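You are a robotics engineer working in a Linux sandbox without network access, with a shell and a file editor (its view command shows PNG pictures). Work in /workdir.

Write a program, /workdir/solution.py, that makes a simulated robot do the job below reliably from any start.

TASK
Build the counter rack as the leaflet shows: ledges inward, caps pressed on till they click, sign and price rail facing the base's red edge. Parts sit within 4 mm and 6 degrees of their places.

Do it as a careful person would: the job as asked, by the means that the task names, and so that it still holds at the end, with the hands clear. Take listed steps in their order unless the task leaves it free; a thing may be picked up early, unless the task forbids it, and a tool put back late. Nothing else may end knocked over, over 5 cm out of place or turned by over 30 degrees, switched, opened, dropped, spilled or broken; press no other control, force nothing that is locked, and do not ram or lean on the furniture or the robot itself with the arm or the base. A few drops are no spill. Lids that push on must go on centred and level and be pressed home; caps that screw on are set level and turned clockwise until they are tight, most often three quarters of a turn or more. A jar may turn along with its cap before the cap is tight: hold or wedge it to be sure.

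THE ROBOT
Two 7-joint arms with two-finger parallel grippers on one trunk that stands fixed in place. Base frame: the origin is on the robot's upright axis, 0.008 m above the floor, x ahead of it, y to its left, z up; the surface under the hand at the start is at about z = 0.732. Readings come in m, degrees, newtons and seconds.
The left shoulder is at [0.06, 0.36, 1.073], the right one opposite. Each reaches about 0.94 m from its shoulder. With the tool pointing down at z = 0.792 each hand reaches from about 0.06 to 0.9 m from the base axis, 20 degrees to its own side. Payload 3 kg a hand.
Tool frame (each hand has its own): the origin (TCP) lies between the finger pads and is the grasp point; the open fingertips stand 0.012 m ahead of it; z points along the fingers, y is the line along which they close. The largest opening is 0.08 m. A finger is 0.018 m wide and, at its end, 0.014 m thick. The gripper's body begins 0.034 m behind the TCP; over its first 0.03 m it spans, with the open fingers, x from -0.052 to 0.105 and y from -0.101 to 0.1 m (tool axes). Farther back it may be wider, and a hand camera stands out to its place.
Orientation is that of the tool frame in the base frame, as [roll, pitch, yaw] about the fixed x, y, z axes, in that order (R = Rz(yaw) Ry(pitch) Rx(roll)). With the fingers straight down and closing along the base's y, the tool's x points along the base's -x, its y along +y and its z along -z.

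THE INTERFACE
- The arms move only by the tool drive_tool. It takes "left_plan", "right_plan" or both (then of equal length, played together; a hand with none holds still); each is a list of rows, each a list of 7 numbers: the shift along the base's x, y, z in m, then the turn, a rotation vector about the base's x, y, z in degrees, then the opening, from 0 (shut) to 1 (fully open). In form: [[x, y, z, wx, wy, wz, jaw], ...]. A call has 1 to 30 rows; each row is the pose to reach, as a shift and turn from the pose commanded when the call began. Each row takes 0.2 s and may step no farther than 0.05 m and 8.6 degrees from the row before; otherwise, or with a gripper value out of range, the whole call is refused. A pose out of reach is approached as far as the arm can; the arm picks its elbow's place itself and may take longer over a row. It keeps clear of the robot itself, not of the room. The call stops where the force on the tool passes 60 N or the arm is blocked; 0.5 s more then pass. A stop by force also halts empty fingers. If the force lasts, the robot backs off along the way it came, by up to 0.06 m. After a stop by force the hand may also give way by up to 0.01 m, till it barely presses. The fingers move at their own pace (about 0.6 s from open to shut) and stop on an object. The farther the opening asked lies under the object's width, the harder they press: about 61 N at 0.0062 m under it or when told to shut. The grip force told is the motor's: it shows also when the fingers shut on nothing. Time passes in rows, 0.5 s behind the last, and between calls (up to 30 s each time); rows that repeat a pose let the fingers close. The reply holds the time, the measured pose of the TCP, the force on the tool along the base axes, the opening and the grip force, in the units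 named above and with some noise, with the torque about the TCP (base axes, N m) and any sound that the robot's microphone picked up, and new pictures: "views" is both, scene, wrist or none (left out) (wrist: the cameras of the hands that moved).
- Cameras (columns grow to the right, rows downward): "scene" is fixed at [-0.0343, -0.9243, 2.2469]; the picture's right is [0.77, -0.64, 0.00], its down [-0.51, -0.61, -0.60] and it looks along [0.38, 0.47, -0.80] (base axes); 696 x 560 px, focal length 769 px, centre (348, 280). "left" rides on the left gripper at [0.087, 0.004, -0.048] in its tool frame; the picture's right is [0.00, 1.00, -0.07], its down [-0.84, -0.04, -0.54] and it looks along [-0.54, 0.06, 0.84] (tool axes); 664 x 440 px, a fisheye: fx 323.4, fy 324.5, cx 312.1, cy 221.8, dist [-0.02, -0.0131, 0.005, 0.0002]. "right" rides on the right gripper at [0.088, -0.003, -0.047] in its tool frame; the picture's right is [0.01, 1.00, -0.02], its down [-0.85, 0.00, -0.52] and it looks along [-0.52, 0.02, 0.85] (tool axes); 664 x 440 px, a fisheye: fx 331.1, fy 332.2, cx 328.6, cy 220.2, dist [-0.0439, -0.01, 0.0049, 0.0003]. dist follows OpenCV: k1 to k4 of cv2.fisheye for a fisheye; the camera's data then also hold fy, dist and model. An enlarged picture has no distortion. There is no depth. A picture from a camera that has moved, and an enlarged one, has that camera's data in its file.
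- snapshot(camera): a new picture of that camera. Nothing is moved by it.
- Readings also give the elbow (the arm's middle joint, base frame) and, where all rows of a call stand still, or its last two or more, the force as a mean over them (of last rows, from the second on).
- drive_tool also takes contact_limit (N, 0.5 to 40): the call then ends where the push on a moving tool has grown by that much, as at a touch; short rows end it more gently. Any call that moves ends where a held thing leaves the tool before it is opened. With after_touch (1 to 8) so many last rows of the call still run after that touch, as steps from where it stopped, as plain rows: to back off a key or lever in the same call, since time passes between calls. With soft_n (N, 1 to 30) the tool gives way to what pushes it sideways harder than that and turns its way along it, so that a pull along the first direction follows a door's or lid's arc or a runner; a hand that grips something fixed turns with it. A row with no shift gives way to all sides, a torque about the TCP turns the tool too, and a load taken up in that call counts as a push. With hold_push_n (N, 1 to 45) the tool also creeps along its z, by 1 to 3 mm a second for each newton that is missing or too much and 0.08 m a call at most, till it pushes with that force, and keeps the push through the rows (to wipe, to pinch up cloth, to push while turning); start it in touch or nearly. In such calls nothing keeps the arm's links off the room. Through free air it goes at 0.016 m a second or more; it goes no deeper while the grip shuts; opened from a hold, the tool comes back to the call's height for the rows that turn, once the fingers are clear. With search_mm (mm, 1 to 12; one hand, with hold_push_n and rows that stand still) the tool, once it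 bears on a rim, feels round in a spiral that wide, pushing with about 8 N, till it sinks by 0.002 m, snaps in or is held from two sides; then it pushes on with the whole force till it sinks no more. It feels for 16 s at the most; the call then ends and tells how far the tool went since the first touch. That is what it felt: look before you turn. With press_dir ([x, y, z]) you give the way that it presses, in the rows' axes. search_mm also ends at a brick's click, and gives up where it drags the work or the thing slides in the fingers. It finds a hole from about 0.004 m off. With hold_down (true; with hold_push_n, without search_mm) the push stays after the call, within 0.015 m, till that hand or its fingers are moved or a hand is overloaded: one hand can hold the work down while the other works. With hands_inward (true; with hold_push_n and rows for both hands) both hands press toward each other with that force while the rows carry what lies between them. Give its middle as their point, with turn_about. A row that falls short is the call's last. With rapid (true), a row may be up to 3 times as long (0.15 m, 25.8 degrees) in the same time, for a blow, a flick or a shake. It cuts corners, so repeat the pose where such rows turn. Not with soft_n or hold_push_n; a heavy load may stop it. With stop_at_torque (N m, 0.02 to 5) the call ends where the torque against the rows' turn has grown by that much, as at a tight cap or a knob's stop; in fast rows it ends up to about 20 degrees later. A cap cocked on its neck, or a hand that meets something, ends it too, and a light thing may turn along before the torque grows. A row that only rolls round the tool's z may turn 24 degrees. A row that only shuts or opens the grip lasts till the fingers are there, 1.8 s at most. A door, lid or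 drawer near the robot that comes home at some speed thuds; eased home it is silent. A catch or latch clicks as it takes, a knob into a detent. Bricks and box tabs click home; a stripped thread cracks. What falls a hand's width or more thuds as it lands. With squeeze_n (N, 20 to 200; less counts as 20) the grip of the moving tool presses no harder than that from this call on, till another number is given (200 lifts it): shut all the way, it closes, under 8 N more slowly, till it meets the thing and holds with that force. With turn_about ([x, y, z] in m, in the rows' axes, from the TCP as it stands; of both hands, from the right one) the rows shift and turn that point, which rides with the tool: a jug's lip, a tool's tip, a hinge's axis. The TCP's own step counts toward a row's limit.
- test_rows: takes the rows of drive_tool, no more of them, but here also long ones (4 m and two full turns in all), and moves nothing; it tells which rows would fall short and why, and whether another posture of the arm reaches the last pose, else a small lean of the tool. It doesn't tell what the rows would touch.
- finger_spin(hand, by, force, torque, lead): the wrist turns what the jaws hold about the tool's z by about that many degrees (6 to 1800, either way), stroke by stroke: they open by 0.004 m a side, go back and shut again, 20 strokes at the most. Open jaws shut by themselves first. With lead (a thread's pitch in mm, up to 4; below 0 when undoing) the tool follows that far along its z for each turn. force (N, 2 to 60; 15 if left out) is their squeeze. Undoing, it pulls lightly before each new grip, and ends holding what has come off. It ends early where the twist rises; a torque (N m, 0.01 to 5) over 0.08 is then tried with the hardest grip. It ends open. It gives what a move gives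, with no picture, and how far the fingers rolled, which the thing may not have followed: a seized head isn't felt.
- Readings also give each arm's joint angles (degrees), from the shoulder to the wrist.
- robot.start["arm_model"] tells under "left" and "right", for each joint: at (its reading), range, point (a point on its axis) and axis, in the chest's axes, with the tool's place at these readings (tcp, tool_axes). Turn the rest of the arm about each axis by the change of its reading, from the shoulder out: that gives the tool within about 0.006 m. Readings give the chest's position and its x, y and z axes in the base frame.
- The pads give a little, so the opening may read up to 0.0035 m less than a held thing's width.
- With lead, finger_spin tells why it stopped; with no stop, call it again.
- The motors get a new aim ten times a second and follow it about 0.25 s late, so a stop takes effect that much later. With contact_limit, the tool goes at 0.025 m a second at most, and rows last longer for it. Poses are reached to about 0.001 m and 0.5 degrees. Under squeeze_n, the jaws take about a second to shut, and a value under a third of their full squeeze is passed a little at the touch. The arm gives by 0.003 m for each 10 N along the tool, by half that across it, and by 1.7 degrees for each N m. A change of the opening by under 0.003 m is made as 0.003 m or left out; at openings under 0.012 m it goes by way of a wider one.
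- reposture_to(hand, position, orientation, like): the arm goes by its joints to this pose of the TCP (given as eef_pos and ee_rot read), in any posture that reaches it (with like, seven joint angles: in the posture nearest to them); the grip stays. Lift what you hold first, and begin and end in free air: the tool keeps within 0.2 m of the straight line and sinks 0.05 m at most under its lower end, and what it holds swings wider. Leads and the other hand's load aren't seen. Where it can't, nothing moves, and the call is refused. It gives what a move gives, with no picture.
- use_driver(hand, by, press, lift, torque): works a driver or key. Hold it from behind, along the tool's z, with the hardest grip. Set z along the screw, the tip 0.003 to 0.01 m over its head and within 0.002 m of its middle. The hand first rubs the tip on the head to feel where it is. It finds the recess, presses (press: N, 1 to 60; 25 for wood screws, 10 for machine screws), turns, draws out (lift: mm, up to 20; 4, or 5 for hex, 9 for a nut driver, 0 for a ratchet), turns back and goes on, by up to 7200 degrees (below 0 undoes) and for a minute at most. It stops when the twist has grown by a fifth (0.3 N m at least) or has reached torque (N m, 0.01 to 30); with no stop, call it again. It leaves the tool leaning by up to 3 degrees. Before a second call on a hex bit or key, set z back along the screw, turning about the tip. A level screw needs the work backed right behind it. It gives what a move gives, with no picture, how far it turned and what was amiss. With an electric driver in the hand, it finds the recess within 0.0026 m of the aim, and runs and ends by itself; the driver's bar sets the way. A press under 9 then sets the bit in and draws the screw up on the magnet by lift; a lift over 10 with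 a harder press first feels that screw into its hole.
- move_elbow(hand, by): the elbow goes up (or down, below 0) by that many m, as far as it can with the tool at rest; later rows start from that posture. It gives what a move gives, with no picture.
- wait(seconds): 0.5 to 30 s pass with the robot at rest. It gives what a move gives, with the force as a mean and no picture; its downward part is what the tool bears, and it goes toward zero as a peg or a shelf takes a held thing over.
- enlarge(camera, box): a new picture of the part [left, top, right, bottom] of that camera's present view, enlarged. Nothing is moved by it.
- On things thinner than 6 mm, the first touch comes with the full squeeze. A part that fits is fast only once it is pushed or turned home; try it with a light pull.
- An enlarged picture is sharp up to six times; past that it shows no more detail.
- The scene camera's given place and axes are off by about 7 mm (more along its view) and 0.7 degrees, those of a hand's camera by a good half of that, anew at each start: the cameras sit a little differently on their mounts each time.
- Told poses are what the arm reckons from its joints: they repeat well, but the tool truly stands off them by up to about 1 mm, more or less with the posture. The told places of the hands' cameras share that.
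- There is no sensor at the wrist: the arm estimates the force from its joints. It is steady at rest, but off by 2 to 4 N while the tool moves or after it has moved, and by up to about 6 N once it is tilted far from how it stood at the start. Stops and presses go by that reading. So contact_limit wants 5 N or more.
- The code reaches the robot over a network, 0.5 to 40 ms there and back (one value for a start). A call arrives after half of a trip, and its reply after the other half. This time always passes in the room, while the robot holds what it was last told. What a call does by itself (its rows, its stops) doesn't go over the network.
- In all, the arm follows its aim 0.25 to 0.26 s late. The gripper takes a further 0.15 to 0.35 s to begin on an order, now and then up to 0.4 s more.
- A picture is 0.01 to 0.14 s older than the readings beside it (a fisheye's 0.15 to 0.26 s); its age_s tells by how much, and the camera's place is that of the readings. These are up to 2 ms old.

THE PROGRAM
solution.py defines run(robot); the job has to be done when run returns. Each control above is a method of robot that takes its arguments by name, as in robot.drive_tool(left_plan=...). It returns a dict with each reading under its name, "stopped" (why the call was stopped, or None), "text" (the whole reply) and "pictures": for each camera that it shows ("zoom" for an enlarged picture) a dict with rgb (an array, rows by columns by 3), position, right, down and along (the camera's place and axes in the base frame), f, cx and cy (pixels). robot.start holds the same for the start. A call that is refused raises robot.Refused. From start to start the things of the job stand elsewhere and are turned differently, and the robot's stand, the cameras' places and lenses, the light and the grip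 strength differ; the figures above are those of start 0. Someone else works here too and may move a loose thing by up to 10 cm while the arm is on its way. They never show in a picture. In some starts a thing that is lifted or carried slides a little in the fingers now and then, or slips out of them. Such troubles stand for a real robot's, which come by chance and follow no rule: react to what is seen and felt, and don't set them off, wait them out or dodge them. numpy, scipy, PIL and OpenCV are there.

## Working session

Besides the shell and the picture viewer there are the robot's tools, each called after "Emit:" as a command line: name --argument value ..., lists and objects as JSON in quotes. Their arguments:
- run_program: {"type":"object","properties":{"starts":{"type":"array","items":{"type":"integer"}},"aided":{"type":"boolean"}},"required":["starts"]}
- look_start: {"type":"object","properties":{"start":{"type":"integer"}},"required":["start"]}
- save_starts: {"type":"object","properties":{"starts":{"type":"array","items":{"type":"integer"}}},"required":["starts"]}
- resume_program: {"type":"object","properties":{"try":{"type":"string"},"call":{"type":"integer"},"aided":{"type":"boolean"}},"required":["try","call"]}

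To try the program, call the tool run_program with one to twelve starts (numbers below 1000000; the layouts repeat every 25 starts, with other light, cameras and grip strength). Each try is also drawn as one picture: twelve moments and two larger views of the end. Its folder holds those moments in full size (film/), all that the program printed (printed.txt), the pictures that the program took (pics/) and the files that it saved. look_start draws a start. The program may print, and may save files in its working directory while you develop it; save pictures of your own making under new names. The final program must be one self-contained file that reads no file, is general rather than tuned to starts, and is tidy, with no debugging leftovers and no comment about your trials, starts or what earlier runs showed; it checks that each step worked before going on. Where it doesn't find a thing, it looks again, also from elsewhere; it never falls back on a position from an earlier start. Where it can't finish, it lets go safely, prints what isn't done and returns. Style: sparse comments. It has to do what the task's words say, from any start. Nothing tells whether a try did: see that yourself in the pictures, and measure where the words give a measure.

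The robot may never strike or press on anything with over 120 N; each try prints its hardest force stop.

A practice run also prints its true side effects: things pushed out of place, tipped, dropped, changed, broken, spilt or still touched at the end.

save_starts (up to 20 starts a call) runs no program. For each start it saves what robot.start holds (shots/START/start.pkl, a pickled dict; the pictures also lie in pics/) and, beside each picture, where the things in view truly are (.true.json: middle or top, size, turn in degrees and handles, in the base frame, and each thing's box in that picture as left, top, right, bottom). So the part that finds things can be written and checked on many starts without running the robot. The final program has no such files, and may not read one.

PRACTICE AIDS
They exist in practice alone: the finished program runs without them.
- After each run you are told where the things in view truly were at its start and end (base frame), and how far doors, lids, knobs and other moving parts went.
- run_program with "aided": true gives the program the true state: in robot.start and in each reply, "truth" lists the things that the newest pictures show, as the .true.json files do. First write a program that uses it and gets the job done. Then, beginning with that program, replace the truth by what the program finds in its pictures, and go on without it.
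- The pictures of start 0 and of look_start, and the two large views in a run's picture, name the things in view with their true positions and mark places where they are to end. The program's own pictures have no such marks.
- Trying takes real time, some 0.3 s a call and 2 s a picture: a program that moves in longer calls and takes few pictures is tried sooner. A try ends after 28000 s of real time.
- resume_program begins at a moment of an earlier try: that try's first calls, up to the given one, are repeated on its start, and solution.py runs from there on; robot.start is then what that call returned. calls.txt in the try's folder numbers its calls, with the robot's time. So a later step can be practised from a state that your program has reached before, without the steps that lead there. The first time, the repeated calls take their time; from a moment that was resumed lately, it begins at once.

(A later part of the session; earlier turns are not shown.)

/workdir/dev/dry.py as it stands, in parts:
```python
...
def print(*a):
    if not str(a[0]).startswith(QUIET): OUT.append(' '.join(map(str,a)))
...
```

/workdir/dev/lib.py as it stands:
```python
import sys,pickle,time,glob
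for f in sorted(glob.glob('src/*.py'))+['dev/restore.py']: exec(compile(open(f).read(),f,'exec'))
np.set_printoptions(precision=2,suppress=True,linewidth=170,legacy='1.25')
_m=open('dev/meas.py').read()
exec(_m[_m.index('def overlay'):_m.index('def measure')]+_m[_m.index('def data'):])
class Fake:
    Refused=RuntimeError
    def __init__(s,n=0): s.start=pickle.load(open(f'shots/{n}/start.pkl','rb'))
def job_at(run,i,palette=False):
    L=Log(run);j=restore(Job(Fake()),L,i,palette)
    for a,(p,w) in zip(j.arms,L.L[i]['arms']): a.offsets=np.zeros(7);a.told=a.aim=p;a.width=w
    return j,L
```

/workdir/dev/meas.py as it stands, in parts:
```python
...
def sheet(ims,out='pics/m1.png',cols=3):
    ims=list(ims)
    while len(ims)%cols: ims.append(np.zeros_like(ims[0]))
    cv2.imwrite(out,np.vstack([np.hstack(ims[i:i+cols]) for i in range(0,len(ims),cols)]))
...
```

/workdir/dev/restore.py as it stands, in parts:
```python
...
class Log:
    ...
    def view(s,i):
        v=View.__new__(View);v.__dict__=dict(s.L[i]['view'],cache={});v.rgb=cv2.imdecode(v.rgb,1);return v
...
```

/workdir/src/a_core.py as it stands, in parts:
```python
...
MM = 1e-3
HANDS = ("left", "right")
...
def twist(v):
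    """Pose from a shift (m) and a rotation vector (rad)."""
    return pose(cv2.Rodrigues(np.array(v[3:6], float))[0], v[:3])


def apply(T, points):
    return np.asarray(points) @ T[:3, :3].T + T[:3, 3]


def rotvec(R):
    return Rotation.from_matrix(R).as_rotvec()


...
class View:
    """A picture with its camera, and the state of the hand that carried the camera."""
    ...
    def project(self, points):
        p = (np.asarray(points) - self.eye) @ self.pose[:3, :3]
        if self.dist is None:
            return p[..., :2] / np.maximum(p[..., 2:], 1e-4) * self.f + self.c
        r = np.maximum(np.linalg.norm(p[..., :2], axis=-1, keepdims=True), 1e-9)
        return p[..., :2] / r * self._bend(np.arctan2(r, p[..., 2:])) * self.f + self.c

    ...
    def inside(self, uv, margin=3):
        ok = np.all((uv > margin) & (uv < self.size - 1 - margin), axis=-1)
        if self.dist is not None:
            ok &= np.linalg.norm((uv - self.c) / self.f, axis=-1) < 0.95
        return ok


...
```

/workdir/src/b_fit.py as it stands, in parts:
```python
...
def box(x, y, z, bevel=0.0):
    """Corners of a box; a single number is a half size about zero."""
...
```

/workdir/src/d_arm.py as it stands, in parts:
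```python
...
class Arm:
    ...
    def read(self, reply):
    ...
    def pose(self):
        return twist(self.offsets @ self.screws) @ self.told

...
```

```bash
cd /workdir && grep -n "def hand_pieces" -B3 -A32 src/*.py | cut -d- -f3- | head -80
```

```text
    return [box(half, 5.8, (13, 16)), box(half, (2.8, 5.8), (0, 13)), box(half, (-5.8, -2.8), (0, 13))]


src/b_fit.py:134:def hand_pieces(camera):
    """The gripper without its fingers, in the tool's frame, with its camera on a rod."""
    cube = apply(pose(camera[:3, :3], camera[:3, 3] / MM), box(12, 13, (-27, -1)))
    rod = np.concatenate([box(2.2, 6, 2.2) + end for end in ((28, 0, -95), cube.mean(0))])
    return [np.concatenate([box(20, 101, (-35, -34)), box(29, 101, (-106, -95))]), box((-52, -20), 30, (-85, -45.5)),
            cube, rod, drum(47, (-300, -106), 2), box((0, 62), (-62, 0), (-150, -112), 8)]


CORNERS = ((-1, -1), (1, -1), (1, 1), (-1, 1))
QUARTERS = (0, 90, 180, 270)
TIERS = (48, 138)
BASE = Kind("base", base_pieces(), "red")
POST = Kind("post", post_pieces(), "pale")
LONG = Kind("long beam", beam_pieces(105), "blue")
SHORT = Kind("short beam", beam_pieces(60), "orange")
BOARD = Kind("board", [prism([(i * x, j * y) for i, j in CORNERS for x, y in ((108.5, 54.5), (99.5, 63.5))], (0, 5), 2),
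                       box(6, 40, (1, 35), 1)], "brown", (0, 180))
CAP = Kind("cap", [np.concatenate([box(11.6, 11.6, (0, 14.3)), box(9.9, 9.9, (1, 16))])], "black", QUARTERS)
RAIL = Kind("price rail", [box(80, (-5.8, -0.8), (16, 26)), *channel_pieces(80), box(79, (-6.1, -5.5), (4, 24.1))],
            "green", print_at=14)
RAIL.middle = RAIL.centre
SIGN = Kind("sign", [box(85, 2, (16, 66)), *channel_pieces(70)], "yellow", print_at=41)
LEAFLET = Kind("leaflet", [box((-8, 0), 214, (0, 320))])
POST_STAND = Kind("post stand", [box(52, 52, (0, 12))])
POST_CUP = Kind("post stand", [box(14, 14, (-1, 22))])
SIGN_STAND = Kind("sign stand", [box(106, 26, (-18, -10)), box(89, 2.5, (-10, 13))])
# The right arm's last links about their common joint, grown for the elbow's sway; the left arm mirrors them.
WRIST = Kind("wrist", [np.concatenate([drum(60, (-66, 54), 1), box((0, 88), 48, (-85, 50))])])
FOREARM = Kind("forearm", [np.concatenate([drum(66, (-66, 136), 1), drum(68, (260, 380), 2),
                                           box(40, (0, 122), (0, 150))])])
FINGER = Kind("finger", [prism([(0, 12), (14, 12), (15, -2), (0, -2)], (-9, 9), 0),
                         prism([(0, -2), (15, -2), (25, -20), (25, -36), (0, -36)], (-10.5, 10.5), 0)])
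```

```bash
cd /workdir; grep -v "^ *$" runs/041_start301/printed.txt | sed -n '1,400p' | grep -n "costs\|take\|mount\|set down" | head -50
```

```text
33:[75/22] take long beam right [0.62 0.   0.76] 0 [23.49  0.   20.7 ] [ 0.  0. -1.]
36:[85/23] set down long beam [ 0.69 -0.37] 0
40:[96/25] take long beam right [0.55 0.02 0.76] 0 [23.49  0.   20.7 ] [ 0.  0. -1.]
43:[105/26] set down long beam [ 0.69 -0.41] 0
47:[119/28] take short beam right [ 0.81 -0.12  0.76] 0 [-0.61  0.   20.67] [ 0.09  0.   -1.  ]
50:[129/29] set down short beam [ 0.73 -0.46] 0
54:[140/31] take long beam right [ 0.66 -0.24  0.76] 0 [23.49  0.   20.7 ] [ 0.  0. -1.]
57:[151/32] set down long beam [ 0.69 -0.49] 0
61:[162/34] take short beam right [ 0.82 -0.18  0.76] 0 [-12.91   1.93  27.18] [ 0.17 -0.28 -0.95]
64:[172/35] set down short beam [ 0.68 -0.28] 0
69:[186/37] take short beam right [ 0.82 -0.08  0.76] 0 [-1.22  0.   20.6 ] [ 0.17  0.   -0.98]
72:[195/38] set down short beam [ 0.65 -0.53] 0
76:[207/40] take cap right [ 0.7  -0.19  0.75] 0 [ 0.    0.   15.32] [ 0.  0. -1.]
79:[217/41] set down cap [ 0.59 -0.33] 0
83:[228/43] take cap right [ 0.67 -0.11  0.75] 0 [ 0.    0.   15.32] [ 0.  0. -1.]
86:[239/44] set down cap [0.59 0.2 ] 0
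96:[290/50]    costs [[0.3, 0.3, 0.4, 0.3], [0.3, 0.3, 0.4, 0.3], [0.6, 0.6, 0.6, 0.6], [0.7, 0.7, 2.3, 2.3]]
97:[290/50] take post right [ 0.8  -0.29  0.84] 0 [  0.     0.   163.59] [ 0.  0. -1.]
100:[298/51] mount post 4 right
108:[327/57]    costs [[0.3, 0.3, 0.5], [0.7, 0.6, 0.6], [0.7, 0.7, 2.3]]
109:[327/57] take post right [ 0.82 -0.35  0.84] 0 [  0.     0.   163.59] [ 0.  0. -1.]
112:[336/58] mount post 1 right
120:[357/64]    costs [[0.6, 0.6], [0.7, 2.3]]
121:[357/64] take post right [ 0.85 -0.26  0.84] 0 [  0.     1.22 166.42] [-0.   -0.17 -0.98]
124:[364/65] mount post 3 right
132:[389/71]    costs [[0.7]]
133:[389/71] take post right [ 0.88 -0.32  0.84] 0 [ -1.81   0.   166.29] [ 0.26  0.   -0.97]
136:[397/72] mount post 2 right
144:[418/78]    costs [[99, 99], [99, 99], [99, 99], [99, 99]]
145:[418/78] take short beam right [ 0.65 -0.53  0.76] 0 [ 0.   0.  20.7] [ 0.  0. -1.]
148:[427/79] set down short beam [ 0.65 -0.53] 0
151:[436/81]    costs [[99, 99], [99, 99], [99, 99], [99, 99]]
152:[436/81] take short beam right [ 0.65 -0.53  0.76] 0 [ 0.   0.  20.7] [ 0.  0. -1.]
155:[443/82] set down short beam [ 0.65 -0.53] 0
158:[452/84]    costs [[99, 99], [99, 99], [99, 99], [99, 99]]
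159:[452/84] take short beam right [ 0.65 -0.53  0.76] 0 [ 0.   0.  20.7] [ 0.  0. -1.]
162:[460/85] set down short beam [ 0.65 -0.53] 0
165:[469/87]    costs [[99, 99], [99, 99], [99, 99], [99, 99]]
166:[469/87] take short beam right [ 0.65 -0.53  0.76] 0 [ 0.   0.  20.7] [ 0.  0. -1.]
169:[476/88] set down short beam [ 0.65 -0.53] 0
172:[485/90]    costs [[99, 99], [99, 99], [99, 99], [99, 99]]
173:[485/90] take short beam right [ 0.65 -0.53  0.76] 0 [ 0.   0.  20.7] [ 0.  0. -1.]
176:[492/91] set down short beam [ 0.65 -0.53] 0
179:[501/93]    costs [[99, 99], [99, 99], [99, 99], [99, 99]]
180:[501/93] take short beam right [ 0.65 -0.53  0.76] 0 [ 0.   0.  20.7] [ 0.  0. -1.]
183:[508/94] set down short beam [ 0.65 -0.53] 0
186:[517/96]    costs [[99, 99], [99, 99], [99, 99], [99, 99]]
187:[517/96] take short beam right [ 0.65 -0.53  0.76] 0 [ 0.   0.  20.7] [ 0.  0. -1.]
190:[524/97] set down short beam [ 0.65 -0.53] 0
193:[533/99]    costs [[99, 99], [99, 99], [99, 99], [99, 99]]
```

```bash
cd /workdir && export OMP_NUM_THREADS=1; sed -n '/def overlay/,/def measure/p;/def sheet/,$p' dev/meas.py; cat dev/show.py; cat > dev/t302.py <<'E'
exec(open('dev/lib.py').read())
import os
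from scipy.optimize import least_squares
R=[]
for run in sorted(os.listdir('runs'))[-60:]:
    try: L=Log(run)
    except Exception as e: continue
    if len(L.L)<60: continue
    row=[]
    for h in HANDS:
        V=[x['view'] for x in L.L[22:] if x['view']['hand']==h][:40]
        if len(V)<5: break
        def res(x):
            D=[inv(v['pose'])@twist(x[6:]@v['screws'])@v['told']@twist(x[:6]) for v in V]
            return np.concatenate([np.append(d[:3,3],rotvec(d[:3,:3])) for d in D]+[x*1e-3])
        x=least_squares(res,np.zeros(13)).x
        v=L.L[0 if h=='left' else 19]['view']
        if v['hand']!=h: break
        br=inv(v['tool'])@v['told']
        row+=[*br[:3,3]*1e3,*(br@twist(x[:6]))[:3,3]*1e3]
    else:
        R.append(row);print(run,np.array(row).round(1))
R=np.array(R);print(R.mean(0));print(R.std(0))
E
python3 dev/t302.py
```

```text
def overlay(view,things,others=(),size=660,crop=True,pts=None):
    ms=[Marks(view,t,[*things,*others],spacing=3) for t in things]
    uv=np.concatenate([m.uv for m in ms]) if pts is None else view.project(pts)
    if crop and len(uv):
        lo,hi=uv.min(0)-12,uv.max(0)+12
    else: lo,hi=np.zeros(2),view.size
    k=size/max(hi-lo)
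    im=cv2.warpAffine(view.rgb[...,::-1],np.array([[k,0,-lo[0]*k],[0,k,-lo[1]*k]]),(size,size),flags=cv2.INTER_CUBIC)
    for m in ms:
        for p,o,s in zip((m.uv-lo)*k,m.step,m.step):
            cv2.circle(im,tuple(np.round(p*8).astype(int)),6,(0,255,0) if o else (255,255,0) if s else (255,0,255),-1,cv2.LINE_AA,3)
    return im
def sheet(ims,out='pics/m1.png',cols=3):
def sheet(ims,out='pics/m1.png',cols=3):
    ims=list(ims)
    ims=list(ims)
    while len(ims)%cols: ims.append(np.zeros_like(ims[0]))
    while len(ims)%cols: ims.append(np.zeros_like(ims[0]))
    cv2.imwrite(out,np.vstack([np.hstack(ims[i:i+cols]) for i in range(0,len(ims),cols)]))
    cv2.imwrite(out,np.vstack([np.hstack(ims[i:i+cols]) for i in range(0,len(ims),cols)]))
def measure(views,build,dims,poses,free,stages=(4,2,1,.6,.4,.4),dspread=2,fixed=(),tint=None):
def measure(views,build,dims,poses,free,stages=(4,2,1,.6,.4,.4),dspread=2,fixed=(),tint=None):
    names=[k for k in dims if k not in fixed]; nd=len(names); nf=len(free)
    x=np.zeros(nd+nf*len(poses)+3*len(views))
    spread=np.array([dspread*MM]*nd+[(.01 if k<3 else .1) for k in free]*len(poses)+[.3*MM]*3*len(views))
    base=[v.pose.copy() for v in views]
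    def get(x):
        d=dict(dims)
        for k,v in zip(names,x): d[k]+=v/MM
        Ts=[]
        for i,T in enumerate(poses):
            v=np.zeros(6);v[list(free)]=x[nd+nf*i:nd+nf*(i+1)];Ts.append(T@twist(v))
        for i,v in enumerate(views):
            v.pose=shift(*x[nd+nf*len(poses)+3*i:][:3])@base[i]; v.eye=v.pose[:3,3]
        return d,Ts
    for st in stages:
        d,Ts=get(x); SHAPES['m']=Shape(build(**d),tint); th=[Thing('m',T) for T in Ts]
        pairs=[(i,Marks(v,t,th,5,4*(st<3))) for v in views for i,t in enumerate(th)]; pairs=[(i,m) for i,m in pairs if len(m.uv)]
        sizes=[np.maximum(st*MM*m.view.f[0]/m.depth,1.6) for _,m in pairs]
        marks=[m.search(int(np.median(s)+2)) for (_,m),s in zip(pairs,sizes)]
        E=SHAPES['m'].ends
        def shifts(x):
            d,Ts=get(x);C=np.concatenate(build(**d))*MM
            return np.concatenate([m.shifts(apply(Ts[i],C[E[m.edge,0]]*(1-m.part[:,None])+C[E[m.edge,1]]*m.part[:,None])) for i,m in pairs])
        sp=spread.copy()
        if st>2: sp[:nd]*=.02
        x,cov=settle(marks,shifts,x,sp,[np.concatenate(sizes)*k for k in np.geomspace(.7,.25,8)])
    d,Ts=get(x); SHAPES['m']=Shape(build(**d),tint); th=[Thing('m',T) for T in Ts]
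    print({k:'%.2f'%(d[k]/.979) for i,k in enumerate(names)})
    for t in th: print('  ',t.at*1e3,'yaw %.2f tilt %.2f'%(yaw_of(t.pose),tilt_of(t.pose)),'%.2f %d'%support(views,t,th))
    print('  view shifts',np.abs(x[nd+nf*len(poses):]).max()*1e3)
    return th
def data(s):
    D=pickle.load(open(f'data/{s}.pkl','rb'));V=[]
    for d in D['views']:
        v=View.__new__(View);v.__dict__=d;v.cache={};v.blockers=[];V.append(v)
    return V[:-1],D['z'],D['truth'],V[-1]
STARTS=[0,26,2,3,4,5,6,7,8,9,10,11]
KINDS={k.name:k for k in (BASE,POST,LONG,SHORT,BOARD,CAP,RAIL,SIGN)}
def things_of(s): return [Thing(KINDS[n],T,c) for n,T,c in pickle.load(open(f'data/{s}.pkl','rb'))['things']]
# python3 dev/show.py [kind] run:i,j run:k ...  -> pics/m1.png
exec(open('dev/lib.py').read())
import os
args=sys.argv[1:];name=None if ':' in args[0] else args.pop(0);ims=[];S=int(os.environ.get('S',440))
for a in args:
    r,ix=a.split(':');L=Log(r.replace('_','_start'))
    for i in map(int,ix.split(',')):
        v=L.view(i);T=L.things(i)
        if name:
            t=min([t for t in T if t.kind.name.startswith(name)],key=lambda t:min(np.linalg.norm(t.centre-p[:3,3]) for p,w in L.L[i]['arms']))
            ims.append(overlay(v,[t],T,S,pts=t.corners))
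        else: ims.append(cv2.resize(v.rgb[...,::-1],(S,S),interpolation=cv2.INTER_AREA))
sheet(ims,cols=int(os.environ.get('C',3)))
028_start50 [ 85.8  -2.5 -44.4  88.3  -4.1 -50.5  87.6  -3.  -50.   85.8  -3.7 -50.8]
028_start52 [ 94.1   5.6 -47.6  98.3   2.9 -51.7  89.3   2.8 -49.8  86.7   5.1 -44.8]
028_start53 [ 92.4  -2.1 -50.   92.1  -4.  -50.5  92.1  -6.9 -48.2  87.  -10.  -48.5]
028_start55 [ 89.8  -2.3 -48.7  86.9   0.  -46.8  88.5   1.6 -47.6  88.6  -2.3 -49.8]
028_start56 [ 84.6   7.  -44.2  87.    7.5 -46.4  90.9   5.  -52.3  89.6   8.4 -53.1]
032_start152 [ 94.   -2.7 -50.2  97.   -4.  -51.3  91.6  -2.8 -47.1  86.9   1.1 -38.1]
032_start54 [ 91.9   0.4 -50.5  88.2  -0.4 -49.1  90.5   3.5 -51.4  93.9   6.5 -53.1]
032_start57 [ 92.5   3.1 -50.   95.9   5.1 -50.7  84.1  -5.1 -48.5  80.2  -2.1 -45.1]
032_start58 [ 94.   -2.4 -49.9  98.2  -0.5 -60.1  88.1  -5.4 -48.8  90.6   0.2 -47.5]
032_start59 [ 94.2  -2.2 -50.4  99.5  -3.9 -57.8  89.3   4.1 -51.2  88.5   5.5 -48.6]
032_start60 [ 90.4  -1.2 -47.3  87.6  -2.6 -47.7  87.4   3.4 -51.9  87.4   4.8 -51.3]
032_start61 [ 88.8  -3.2 -44.3  88.4  -1.6 -45.5  83.1   2.6 -46.2  84.1   7.7 -49.1]
033_start50 [ 85.7  -2.6 -44.3  88.2  -4.2 -50.3  87.3  -3.1 -50.2  85.5  -3.9 -50.9]
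033_start51 [ 92.4   2.  -48.6  84.8   1.6 -37.4  84.8  -3.  -46.6  82.9  -2.2 -41.6]
033_start54 [ 92.3   0.4 -50.5  88.6  -0.3 -49.2  90.3   3.5 -51.4  93.8   6.5 -53.3]
033_start57 [ 92.5   3.2 -50.1  96.    5.3 -51.4  84.   -5.2 -48.3  80.1  -2.2 -44.9]
033_start58 [ 93.9  -2.4 -49.9  98.1  -0.6 -60.1  88.1  -5.6 -48.9  90.7   0.  -47.5]
033_start60 [ 90.5  -1.1 -47.3  87.8  -2.4 -47.4  87.5   3.4 -52.1  87.5   4.8 -51.2]
033_start61 [ 88.9  -3.4 -44.4  88.4  -1.8 -45.8  83.    2.7 -46.3  84.1   7.7 -49.2]
034_start75 [ 86.7  -4.8 -46.9  81.8  -2.9 -44.1  89.5  -4.2 -53.3  91.1  -1.2 -54.2]
034_start77 [ 83.2  -4.5 -44.7  81.6  -4.  -49.1  90.3   1.8 -46.7  85.1   2.6 -42.4]
034_start78 [ 92.8   0.7 -46.9  97.1  -0.3 -51.   86.6   2.8 -48.1  81.6   1.5 -42.9]
034_start80 [ 90.9  -4.7 -48.3  82.4  -3.5 -42.5  83.5  -3.5 -48.   85.7  -0.9 -50.7]
034_start81 [ 95.3  -0.1 -50.   90.8  -0.8 -48.6  83.9   2.1 -49.3  82.9   3.4 -52.6]
034_start83 [ 89.7  -4.9 -50.7  87.   -1.7 -54.   90.1  -7.2 -47.5  91.8  -6.5 -49.5]
035_start12 [ 87.8  -2.1 -45.2  83.2  -4.8 -45.1  92.   -6.  -52.8  96.2   0.3 -53.6]
035_start13 [ 86.9  -4.3 -44.6  88.3  -2.8 -41.3  85.9  -3.4 -47.1  85.8  -3.7 -42.9]
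035_start14 [ 88.7  -0.7 -46.3  87.3   2.2 -51.   93.8  -3.9 -50.3  98.7  -3.4 -52.9]
035_start15 [ 87.3  -5.4 -49.5  86.8  -6.7 -46.4  94.3  -2.  -51.7  91.5  -1.2 -45.7]
035_start16 [ 89.1  -0.4 -44.4  91.6   4.3 -51.3  90.2   3.3 -47.1  94.    4.2 -49.6]
035_start17 [ 92.7   6.3 -46.4  90.7   9.  -49.6  91.3  -5.  -46.8  96.   -2.7 -42.6]
035_start18 [ 88.5   6.5 -50.4  87.    5.7 -52.2  92.3  -7.1 -49.7  92.4  -4.1 -54.3]
037_start37 [ 90.5   4.8 -49.2  87.1   5.7 -46.4  89.   -5.1 -50.9  87.9  -4.4 -49.2]
037_start38 [ 88.9  -2.2 -48.   88.5  -2.5 -50.5  90.8  -5.9 -50.9  89.3  -7.1 -55.1]
037_start39 [ 89.3   4.4 -49.9  91.1   5.4 -55.3  89.3   4.8 -49.7  88.9   5.  -40.5]
037_start40 [ 91.8  -0.5 -46.9  94.2  -2.6 -49.4  94.7   1.2 -52.8  97.4   0.4 -54.4]
037_start41 [ 89.5   0.2 -45.1  94.5   3.3 -49.8  84.4  -3.3 -50.1  90.3  -2.8 -52.1]
037_start42 [ 87.4   4.3 -49.6  83.2   2.8 -50.2  87.8  -5.4 -49.5  83.8  -4.4 -45.2]
037_start43 [ 90.7   5.1 -45.9  89.9  -2.  -43.8  87.7  -2.2 -49.8  89.   -2.  -47.3]
040_start19 [ 92.7   2.6 -46.8  95.8   4.7 -46.9  94.1  -2.5 -52.9  94.3  -1.2 -47.7]
040_start20 [ 91.5   4.2 -45.3  89.5   2.8 -43.9  89.   -3.2 -52.5  95.6  -1.5 -53.4]
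040_start21 [ 84.6   3.8 -44.4  79.2   3.2 -46.5  91.3  -4.5 -51.6  90.   -3.6 -49.9]
040_start214 [ 88.2   1.6 -47.1  83.1  -1.2 -43.5  89.1   3.7 -45.4  95.4   6.6 -53.5]
040_start22 [ 95.5   1.2 -49.9  98.9  -0.8 -51.5  85.8   4.8 -52.2  85.9   6.4 -55.8]
040_start23 [ 90.9   1.9 -44.9  89.4  -2.3 -49.9  83.3   4.4 -47.1  83.4   6.9 -46.4]
040_start24 [ 93.4   6.  -46.2  98.    6.3 -51.9  92.8  -0.9 -49.8  90.1  -0.3 -49.2]
041_start300 [ 87.6   3.8 -48.2  89.9   3.7 -54.3  91.9   3.3 -52.2  89.1   0.4 -46. ]
041_start301 [ 91.8   6.  -49.3  94.    3.3 -54.1  84.2  -3.7 -49.9  76.3  -5.6 -41. ]
041_start302 [ 90.8  -0.1 -48.8  92.4   2.7 -51.4  86.9   2.4 -49.6  92.9   0.9 -55.1]
041_start303 [ 87.4  -3.  -47.1  86.1  -3.2 -45.4  85.8  -3.9 -46.6  86.    2.3 -49.4]
041_start304 [ 91.8  -4.8 -47.4  94.   -3.  -48.8  86.3   4.4 -47.1  88.5   2.6 -43.7]
041_start305 [ 89.5  -3.4 -48.2  88.8  -3.8 -48.8  82.7  -3.5 -47.2  87.   -5.8 -45.2]
041_start306 [ 91.5   5.8 -47.3  99.    4.3 -59.4  89.8   1.8 -47.9  88.5   3.1 -41.6]
[ 90.26   0.32 -47.6   90.22   0.24 -49.39  88.44  -1.   -49.45  88.61   0.3  -48.57]
[2.84 3.62 2.12 5.14 3.74 4.46 3.23 3.92 2.13 4.66 4.37 4.41]
```

```bash
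cd /workdir && export OMP_NUM_THREADS=1; cat > dev/t303.py <<'E'
exec(open('dev/lib.py').read())
from scipy.optimize import least_squares
ims=[]
def cams(L,h):
    V=[x['view'] for x in L.L[22:] if x['view']['hand']==h][:40]
    def res(x):
        D=[inv(v['pose'])@twist(x[6:]@v['screws'])@v['told']@twist(x[:6]) for v in V]
        return np.concatenate([np.append(d[:3,3],rotvec(d[:3,:3])) for d in D]+[x*1e-3])
    x=least_squares(res,np.zeros(13)).x
    v=L.L[0 if h=='left' else 19]['view'];br=inv(v['tool'])@v['told']
    return br,br@twist(x[:6])
for run,h in (('041_301','right'),('041_306','left'),('040_214','right')):
    L=Log(run);told,true=cams(L,h)
    nom=pose(Rotation.from_euler('y',-35,degrees=True).as_matrix()@np.array([[0,-1,0],[1,0,0],[0,0,1.]]),(0.0895,0,-0.0487))
    print(told[:3,:3],nom[:3,:3])
    C=[]
    for i,e in enumerate(L.L):
        if i<22 or e['view']['hand']==h: continue
        v=View.__new__(View);v.__dict__=e['view'];T=e['arms'][HANDS.index(h)][0]
        uv=v.project(apply(T@nom,box(.03,.03,.03)))
        if v.inside(uv).all(): C.append((np.ptp(uv),i))
    C.sort(reverse=True);print(run,C[:8])
    for _,i in C[:3]:
        v=L.view(i);T=L.L[i]['arms'][HANDS.index(h)][0]
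        uv=v.project(apply(T@nom,box(.035,.035,(-.05,.02))));lo,hi=uv.min(0),uv.max(0);k=440/max(hi-lo)
        im=cv2.warpAffine(v.rgb[...,::-1],np.array([[k,0,-lo[0]*k],[0,k,-lo[1]*k]]),(440,440),flags=cv2.INTER_CUBIC)
        for cam,col in ((nom,(0,255,0)),(told,(255,128,0)),(true,(0,0,255))):
            p=(v.project(apply(T@cam,box(12,13,(-27,-1))*MM))-lo)*k
            cv2.polylines(im,[cv2.convexHull(np.int32(p))],True,col,1,cv2.LINE_AA)
        ims.append(im)
sheet(ims)
E
python3 dev/t303.py
```

```text
[[ 0.05 -0.81 -0.59]
 [ 0.99  0.1  -0.05]
 [ 0.1  -0.58  0.81]] [[ 0.   -0.82 -0.57]
 [ 1.    0.    0.  ]
 [ 0.   -0.57  0.82]]
041_301 []
[[ 0.01 -0.8  -0.6 ]
 [ 1.    0.05 -0.04]
 [ 0.06 -0.6   0.8 ]] [[ 0.   -0.82 -0.57]
 [ 1.    0.    0.  ]
 [ 0.   -0.57  0.82]]
041_306 [(309.71609908366554, 149), (245.86399297798005, 129), (228.49561562832935, 151), (203.8962840409547, 131)]
[[-0.07 -0.8  -0.6 ]
 [ 1.   -0.03 -0.07]
 [ 0.03 -0.6   0.8 ]] [[ 0.   -0.82 -0.57]
 [ 1.    0.    0.  ]
 [ 0.   -0.57  0.82]]
040_214 [(554.8683420925497, 94), (538.1696818476651, 96), (475.4812255416172, 123), (325.41719116558966, 182), (320.8413940147379, 186), (258.64401717730357, 184), (205.93006722083499, 105), (196.780661794529, 103)]
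```

View /workdir/pics/m1.png

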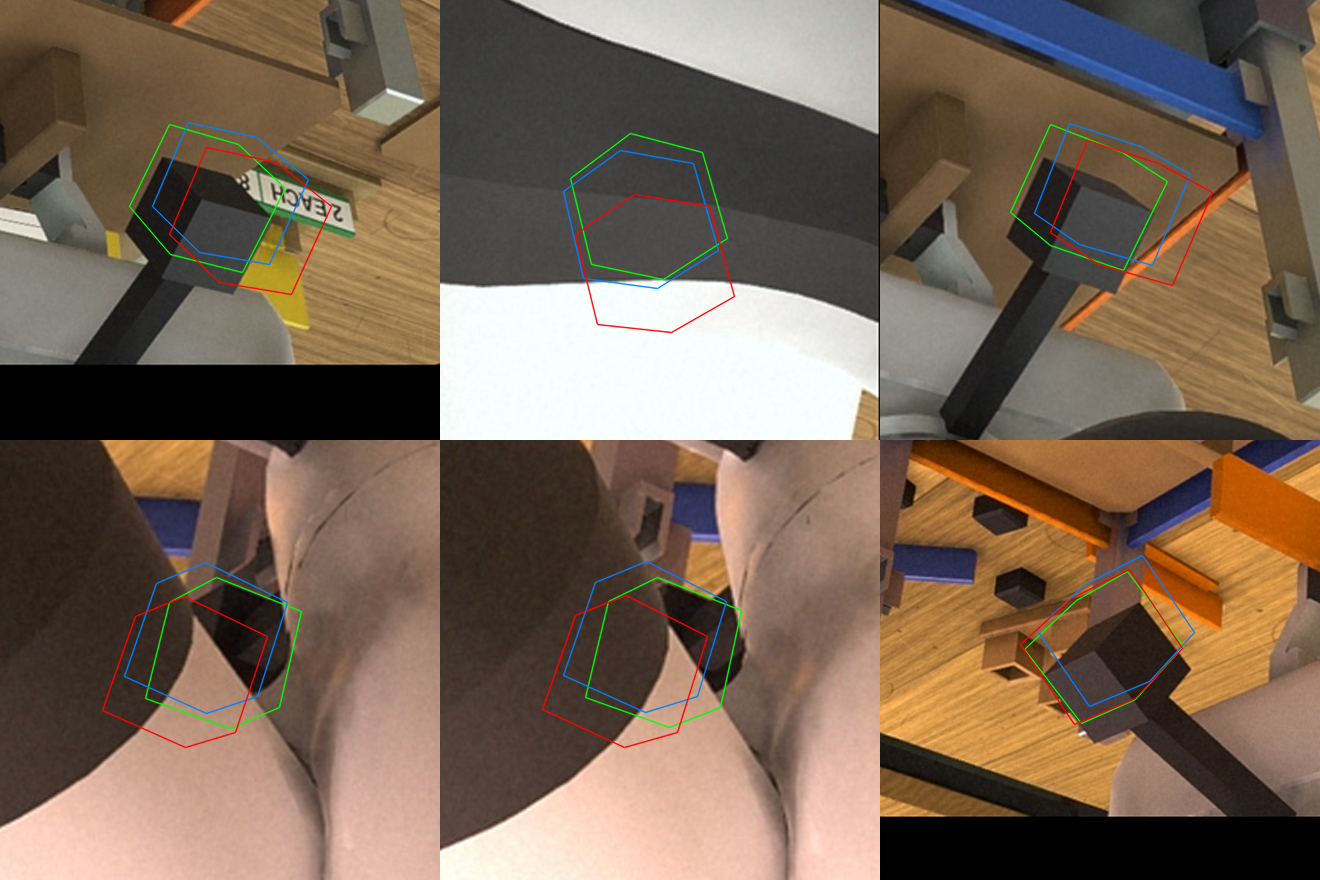

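```bash
cd /workdir && export OMP_NUM_THREADS=1; sed -n '1,133p;160,356p' src/b_fit.py
```

```text
# ---------------------------------------------------------------- shapes

def box(x, y, z, bevel=0.0):
    """Corners of a box; a single number is a half size about zero."""
    spans = np.array([(-k, k) if np.isscalar(k) else k for k in (x, y, z)], float)
    signs = np.array(list(itertools.product((-1, 1), repeat=3)))
    corners = spans.mean(1) + signs * np.abs(spans[:, 1] - spans[:, 0]) / 2
    if not bevel:
        return corners
    return np.concatenate([corners - signs * bevel * (1 - axis) for axis in np.eye(3)])


def prism(outline, span, axis):
    """Corners of an outline drawn out along an axis."""
    return np.concatenate([np.insert(np.array(outline, float), axis, k, axis=1) for k in span])


def drum(radius, span, axis):
    return prism([radius * turn(EZ, angle)[:2, 0] for angle in range(15, 360, 30)], span, axis)


def skin(corners):
    """Points spread over a convex piece's surface."""
    spacing = np.clip(np.median(np.ptp(corners, axis=0)) / 12, 3.5 * MM, 10 * MM)
    points = []
    for triangle in corners[ConvexHull(corners).simplices]:
        n = int(min(np.linalg.norm(np.ptp(triangle, axis=0)) / spacing * 2, 150)) + 1
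        i, j = np.triu_indices(n + 1)
        points.append(np.stack([i, j - i, n - j], axis=1) @ triangle / n)
    points = np.concatenate(points)
    middle, size = corners.mean(0), np.ptp(corners, axis=0)
    points = points[np.argsort(-(((points - middle) / size) ** 4).sum(1))]
    return points[np.unique(np.floor((points - middle) / spacing), axis=0, return_index=True)[1]]


class Kind:
    """Convex pieces, given in mm. The first piece has the tint and is the one searched for."""

    def __init__(self, name, pieces, tint=None, turns=(0,), print_at=None):
        self.name, self.pieces, self.tint, self.print_at = name, [piece * MM for piece in pieces], tint, print_at
        self.symmetries = [turn(EZ, angle) for angle in turns]
        self.corners, self.middle = np.concatenate(self.pieces), self.pieces[0].mean(0)
        ends, sides, widths, planes, masses, offset = [], [], [], [], [], 0
        for piece in self.pieces:
            hull = ConvexHull(piece)
            planes.append(np.unique(hull.equations.round(7) + 0.0, axis=0))
            masses.append(hull.volume)
            for a, neighbours in enumerate(hull.neighbors):
                for k, b in enumerate(neighbours):
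                    normals = hull.equations[[a, b], :3]
                    if a < b and normals[0] @ normals[1] < 0.999:
                        pair = np.delete(hull.simplices[a], k)
                        rest = piece - piece[pair[0]]
                        away = np.linalg.norm(np.cross(rest, unit(rest[pair[1]])), axis=1)
                        widths.append([away[np.abs(rest @ n) < 1e-6].max() for n in normals])
                        ends.append(offset + pair)
                        sides.append(normals)
            offset += len(piece)
        self.planes = np.concatenate(planes).astype(np.float32)
        self.starts = np.cumsum([0] + [len(p) for p in planes[:-1]])
        self.low, self.high = self.corners.min(0), self.corners.max(0)
        self.centre = np.average([piece.mean(0) for piece in self.pieces], 0, masses)
        self.length = np.eye(3)[np.argmax(np.ptp(self.pieces[0], axis=0))]
        self.radius = np.linalg.norm(self.corners - self.centre, axis=1).max()
        self.skin = np.concatenate([skin(piece) for piece in self.pieces])
        middles, (a, b) = self.corners[np.array(ends)].mean(1), np.swapaxes(sides, 0, 1) * 0.1 * MM
        rooted = self.gaps(middles + a + b) < 0
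        real = rooted | (np.minimum(self.gaps(middles + a - b), self.gaps(middles - a + b)) > 0)
        self.ends, self.sides, self.widths, self.rooted = (np.array(k)[real] for k in (ends, sides, widths, rooted))

    def gaps(self, points):
        """At least how far each point is outside the shape."""
        heights = self.planes[:, :3] @ np.float32(points).T + self.planes[:, 3:]
        return np.min([part.max(0) for part in np.split(heights, self.starts[1:])], axis=0)

    def resting_poses(self):
        """The ways it can lie on a level top, its middle over the origin and its length along x."""
        planes = np.unique(ConvexHull(self.corners).equations.round(6) + 0.0, axis=0)
        normals, depths = planes[:, :3], -planes[:, :3] @ self.centre - planes[:, 3]
        length, poses = self.length, []
        for k in np.argsort(normals[:, 2]):
            y = unit(np.cross(-normals[k], length if abs(normals[k] @ length) < 0.7 else np.roll(length, 1)))
            T = pose(np.array([np.cross(y, -normals[k]), y, -normals[k]]))
            tipped = normals[k] + 0.14 * np.vstack([T[:2, :3], -T[:2, :3]])
            if not poses or np.all(np.argmax(tipped @ normals.T / depths, axis=1) == k):
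                poses.append(shift(*-apply(T, self.middle)[:2], -apply(T, self.corners)[:, 2].min()) @ T)
        return poses

    def hides(self, eye, points, grow=0.0):
        """Which of the points the shape hides from the eye."""
        d = (points - eye).astype(np.float32)
        result = np.zeros(len(d), bool)
        d[d == 0] = 1e-9
        a, b = (self.low - abs(grow) - eye) / d, (self.high + abs(grow) - eye) / d
        near = np.minimum(a, b).max(1) < np.maximum(a, b).min(1)
        if near.any():
            slope = d[near] @ self.planes[:, :3].T
            slope[slope == 0] = 1e-12
            t = np.float32(grow - self.planes[:, :3] @ eye - self.planes[:, 3]) / slope
            enter = np.maximum.reduceat(np.where(slope < 0, t, 0), self.starts, axis=1)
            leave = np.minimum.reduceat(np.where(slope > 0, t, np.inf), self.starts, axis=1)
            result[near] = (enter < np.minimum(leave, 1)).any(1)
        return result


def base_pieces():
    wall = np.array([(half, side * half, z) for side in (-1, 1)
                     for half, z in ((13.3, 12), (13.3, 42), (11.2, 42), (9.25, 39.5), (9.25, 12))])
    return [box((-96, -86.5), 140, (0, 14.3), 1.2), box(95, 140, (0, 12), 1.5),
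            *(apply(upright(70 * i, 115 * j, 0, yaw), wall) for i, j in CORNERS for yaw in QUARTERS)]


def post_pieces():
    pockets = []
    for z in TIERS:
        pockets.append(box((8, 19), 5.3, (z - 3, z)))
        for side in (-1, 1):
            outline = ((5.3, 0), (5.3, 14.5), (4.7, 14.5), (2.8, 11), (2.8, 0))
            pockets.append(prism([(side * y, z + up) for y, up in outline], (8, 19), 0))
    shaft = np.concatenate([box(9, 9, (0, 172.5)), box(7.7, 7.7, (1, 173.8))])
    return [shaft, *pockets, *(apply(turn(EZ, 90), piece) for piece in pockets)]


def beam_pieces(half):
    return [box(half, 2.5, (0, 24), 0.75), box(half - 16, (1.5, 13.5), (0, 2.8))]


def channel_pieces(half):
    return [box(half, 5.8, (13, 16)), box(half, (2.8, 5.8), (0, 13)), box(half, (-5.8, -2.8), (0, 13))]


# The right arm's last links about their common joint, grown for the elbow's sway; the left arm mirrors them.
WRIST = Kind("wrist", [np.concatenate([drum(60, (-66, 54), 1), box((0, 88), 48, (-85, 50))])])
FOREARM = Kind("forearm", [np.concatenate([drum(66, (-66, 136), 1), drum(68, (260, 380), 2),
                                           box(40, (0, 122), (0, 150))])])
FINGER = Kind("finger", [prism([(0, 12), (14, 12), (15, -2), (0, -2)], (-9, 9), 0),
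                         prism([(0, -2), (15, -2), (25, -20), (25, -36), (0, -36)], (-10.5, 10.5), 0)])


class Thing:
    def __init__(self, kind, at, scale=1.0):
        self.kind, self.pose, self.scale = kind, at, scale
        self.lost, self.home, self.taken_from = False, at, at

    def world(self, points):
        return apply(self.pose, np.asarray(points) * self.scale)

    def local(self, points):
        return apply(inv(self.pose), points) / self.scale

    def hides(self, eye, points, grow=0.0):
        return self.kind.hides(self.local(eye), self.local(points), grow)

    def moved(self, at):
        return Thing(self.kind, at, self.scale)

    def turned(self, axis, degrees):
        """The thing turned about one of its own axes through its middle."""
        middle = pose(at=self.kind.middle * self.scale)
        return self.moved(self.pose @ middle @ turn(axis, degrees) @ inv(middle))

    def frame(self, x=0.0, y=0.0, z=0.0, yaw=0.0):
        """A pose on the thing, given in the mm of its kind."""
        return self.pose @ upright(*np.array([x, y, z]) * MM * self.scale, yaw)

    @property
    def in_stand(self):
        offset = np.abs(self.pose - self.home)[:3, 3]
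        return self.kind in (POST, RAIL, SIGN) and tilt_of(self.pose) < 8 and np.all(offset < (0.06, 0.06, 6 * MM))

    @property
    def centre(self):
        return self.world(self.kind.centre)

    @property
    def middle(self):
        return self.world(self.kind.middle)

    @property
    def radius(self):
        return self.kind.radius * self.scale

    @property
    def corners(self):
        return self.world(self.kind.corners)


# ---------------------------------------------------------------- fitting shapes to pictures

def in_sight(view, points, others=(), grow=0.3 * MM):
    seen = view.inside(view.project(points), 6)
    seen[seen] = ~behind_hand(view, points[seen])
    rays = unit(points - view.eye)
    for other in [*others, *view.blockers]:
        toward = other.centre - view.eye
        close = seen & ((rays @ toward) ** 2 > toward @ toward - (other.radius + 2 * grow) ** 2)
        if close.any():
            seen[close] = ~other.hides(view.eye, points[close], grow)
    return seen


class Marks:
    """Points on those edges of a thing that a view should show."""

    def __init__(self, view, thing, others=(), spacing=7, narrowest=0):
        self.view, kind = view, thing.kind
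        eye = thing.local(view.eye)
        a, b = kind.corners[kind.ends.T]
        facing = np.einsum("nkj,nj->nk", kind.sides, unit(eye - (a + b) / 2))
        reach = np.maximum(np.minimum(*(np.linalg.norm(k - eye, axis=1) for k in (a, b))), 0.05)
        pixels = np.linalg.norm(np.cross(b - a, unit(eye - (a + b) / 2)), axis=1) / reach * view.f[0]
        crease = (kind.widths * facing).min(1) / reach * view.f[0] > narrowest
        count = np.where(crease | (facing.prod(1) < 0), np.round(pixels / spacing), 0).astype(int)
        edge = np.repeat(np.arange(len(a)), count)
        part = (np.arange(len(edge)) - np.repeat(np.cumsum(count) - count, count) + 0.5) / count[edge]
        local = a[edge] + (b - a)[edge] * part[:, None]
        points = thing.world(local)
        keep = in_sight(view, points, [other for other in others if other is not thing])
        keep[keep] = ~thing.hides(view.eye, points[keep], -0.05 * MM)
        self.edge, self.local, points = edge[keep], local[keep], points[keep]
        self.uv = view.project(points)
        self.along = unit(view.project(thing.world(self.local + unit(b - a)[self.edge] * 1e-4)) - self.uv)
        self.across = self.along[:, ::-1] * (1, -1)
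        self.depth = np.linalg.norm(points - view.eye, axis=1)
        self.step = ((facing.min(1) < 0) & ~kind.rooted)[self.edge]

    def search(self, reach):
        """Finds up to three likely places of each edge in the picture, with their worth."""
        steps = np.arange(-2 * reach - 2, 2 * reach + 3) / 2
        line = self.uv[:, None] + self.across[:, None] * steps[:, None]
        colours = sum(sample(toned(self.view), line + k * self.along[:, None]) / 400 for k in (-2.1, -0.7, 0.7, 2.1))
        slope = np.linalg.norm(colours[:, 2:] - colours[:, :-2], axis=2)
        before, here, after = slope[:, :-2], slope[:, 1:-1], slope[:, 2:]
        worth = np.where((here > before) & (here >= after), np.maximum(here - 1.5, 0) / (here + 8), 0)
        worth[~self.step] *= 0.5
        fine = (after - before) / np.maximum(2 * (2 * here - before - after), 1e-6)
        offsets = (np.arange(here.shape[1]) + np.clip(fine, -1, 1)) / 2 - reach
        best = np.argsort(-worth * (1 - 0.3 * np.abs(offsets) / reach), axis=1)[:, :3]
        self.worth, self.offsets = (np.take_along_axis(k, best, axis=1) for k in (worth, offsets))
        return self

    def shifts(self, points):
        return ((self.view.project(points) - self.uv) * self.across).sum(1)


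def toned(view):
    """The picture with even grain in darks and lights, in hundredths."""
    if "toned" not in view.cache:
        view.cache["toned"] = np.uint16(cv2.GaussianBlur(2200 * np.sqrt(view.rgb.astype(np.float32) + 10), (0, 0), 0.7))
    return view.cache["toned"]


def settle(marks, shifts, x, spread, widths):
    """Robust Gauss-Newton steps toward the found edges; widths are in pixels, from coarse to fine."""
    worth, offsets = (np.concatenate([getattr(m, k) for m in marks]) for k in ("worth", "offsets"))
    start, base = x.copy(), shifts(x)
    slopes = np.stack([(shifts(x + 1e-5 * d) - base) / 1e-5 for d in np.eye(len(x))], axis=1)
    for width in widths:
        miss = offsets - (base + slopes @ (x - start))[:, None]
        pull = worth ** 2 * np.exp(-0.5 * (miss / width[:, None]) ** 2)
        weight = pull / (pull.sum(1, keepdims=True) + 0.004) * worth / (2.5 * width[:, None]) ** 2
        stiffness = slopes.T @ (slopes * weight.sum(1, keepdims=True)) + np.diag(spread ** -2.0)
        x = x + np.linalg.solve(stiffness, slopes.T @ (weight * miss).sum(1) - x / spread ** 2)
    return x


def fit(views, things, arrange, spread, others=(), slack=4 * MM):
    """Tunes the numbers that `arrange` turns into the things' poses, until their edges match the views."""
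    spread = np.array(spread, float)
    x = np.zeros(len(spread))
    scene = list(dict.fromkeys([*things, *others]))
    for stage in [slack * 0.5 ** k for k in range(6) if slack * 0.5 ** k > 1.2 * MM] + [0.8 * MM, 0.4 * MM]:
        arrange(x)
        pairs = [(t, Marks(v, t, scene, narrowest=4 * (stage < MM))) for v in views for t in things]
        pairs = [(t, m) for t, m in pairs if len(m.uv)]
        if not pairs:
            break
        sizes = [np.maximum(stage * m.view.f[0] / m.depth, 1.6) for _, m in pairs]
        marks = [m.search(int(min(np.median(size) + 2, 60))) for (_, m), size in zip(pairs, sizes)]

        def shifts(x):
            arrange(x)
            return np.concatenate([m.shifts(t.world(m.local)) for t, m in pairs])

        x = settle(marks, shifts, x, spread, [np.concatenate(sizes) * k for k in np.geomspace(0.7, 0.25, 8)])
    arrange(x)


def edges_found(views, things, others=(), within=0.5 * MM):
    """How much of the things' edges the views bear out, and how much they should."""
    total = count = 0
    for view, thing in itertools.product(views, things):
        m = Marks(view, thing, others)
        if m.step.any():
            size = np.maximum(within * view.f[0] / m.depth, 1.0)
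            m.search(int(np.median(size) + 2))
            found = (np.minimum(m.worth / 0.25, 1) * np.exp(-0.5 * (m.offsets / size[:, None]) ** 4)).max(1)
            weight = m.step / np.bincount(m.edge)[m.edge] ** 0.6
            total, count = total + found @ weight, count + weight.sum()
    return total, count


def support(views, things, others=()):
    """How well the views bear out the things' edges (0 to 1)."""
    total, count = edges_found(views, things, others)
    return total / (count + 0.5)


LEVEL = (10, 10, 0, 0, 0, 10)


def fit_together(views, things, freedom, others, slack, about):
    """Fits things as one body and returns its motion; freedom is the likely mm and degrees on the axes of `about`."""
    spread = np.array(freedom) * ([MM] * 3 + [np.radians(1)] * 3)
    free = np.flatnonzero(spread)
    poses = [thing.pose for thing in things]

    def arrange(x):
        motion = about @ twist(x @ np.eye(6)[free]) @ inv(about)
        for thing, T in zip(things, poses):
            thing.pose = motion @ T

    fit(views, things, arrange, spread[free], others, slack)
    return things[0].pose @ inv(poses[0])


def fit_pose(views, thing, freedom=LEVEL, others=(), slack=4 * MM, about=None):
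    fit_together(views, [thing], freedom, others, slack, pose(at=thing.centre) if about is None else about)
```

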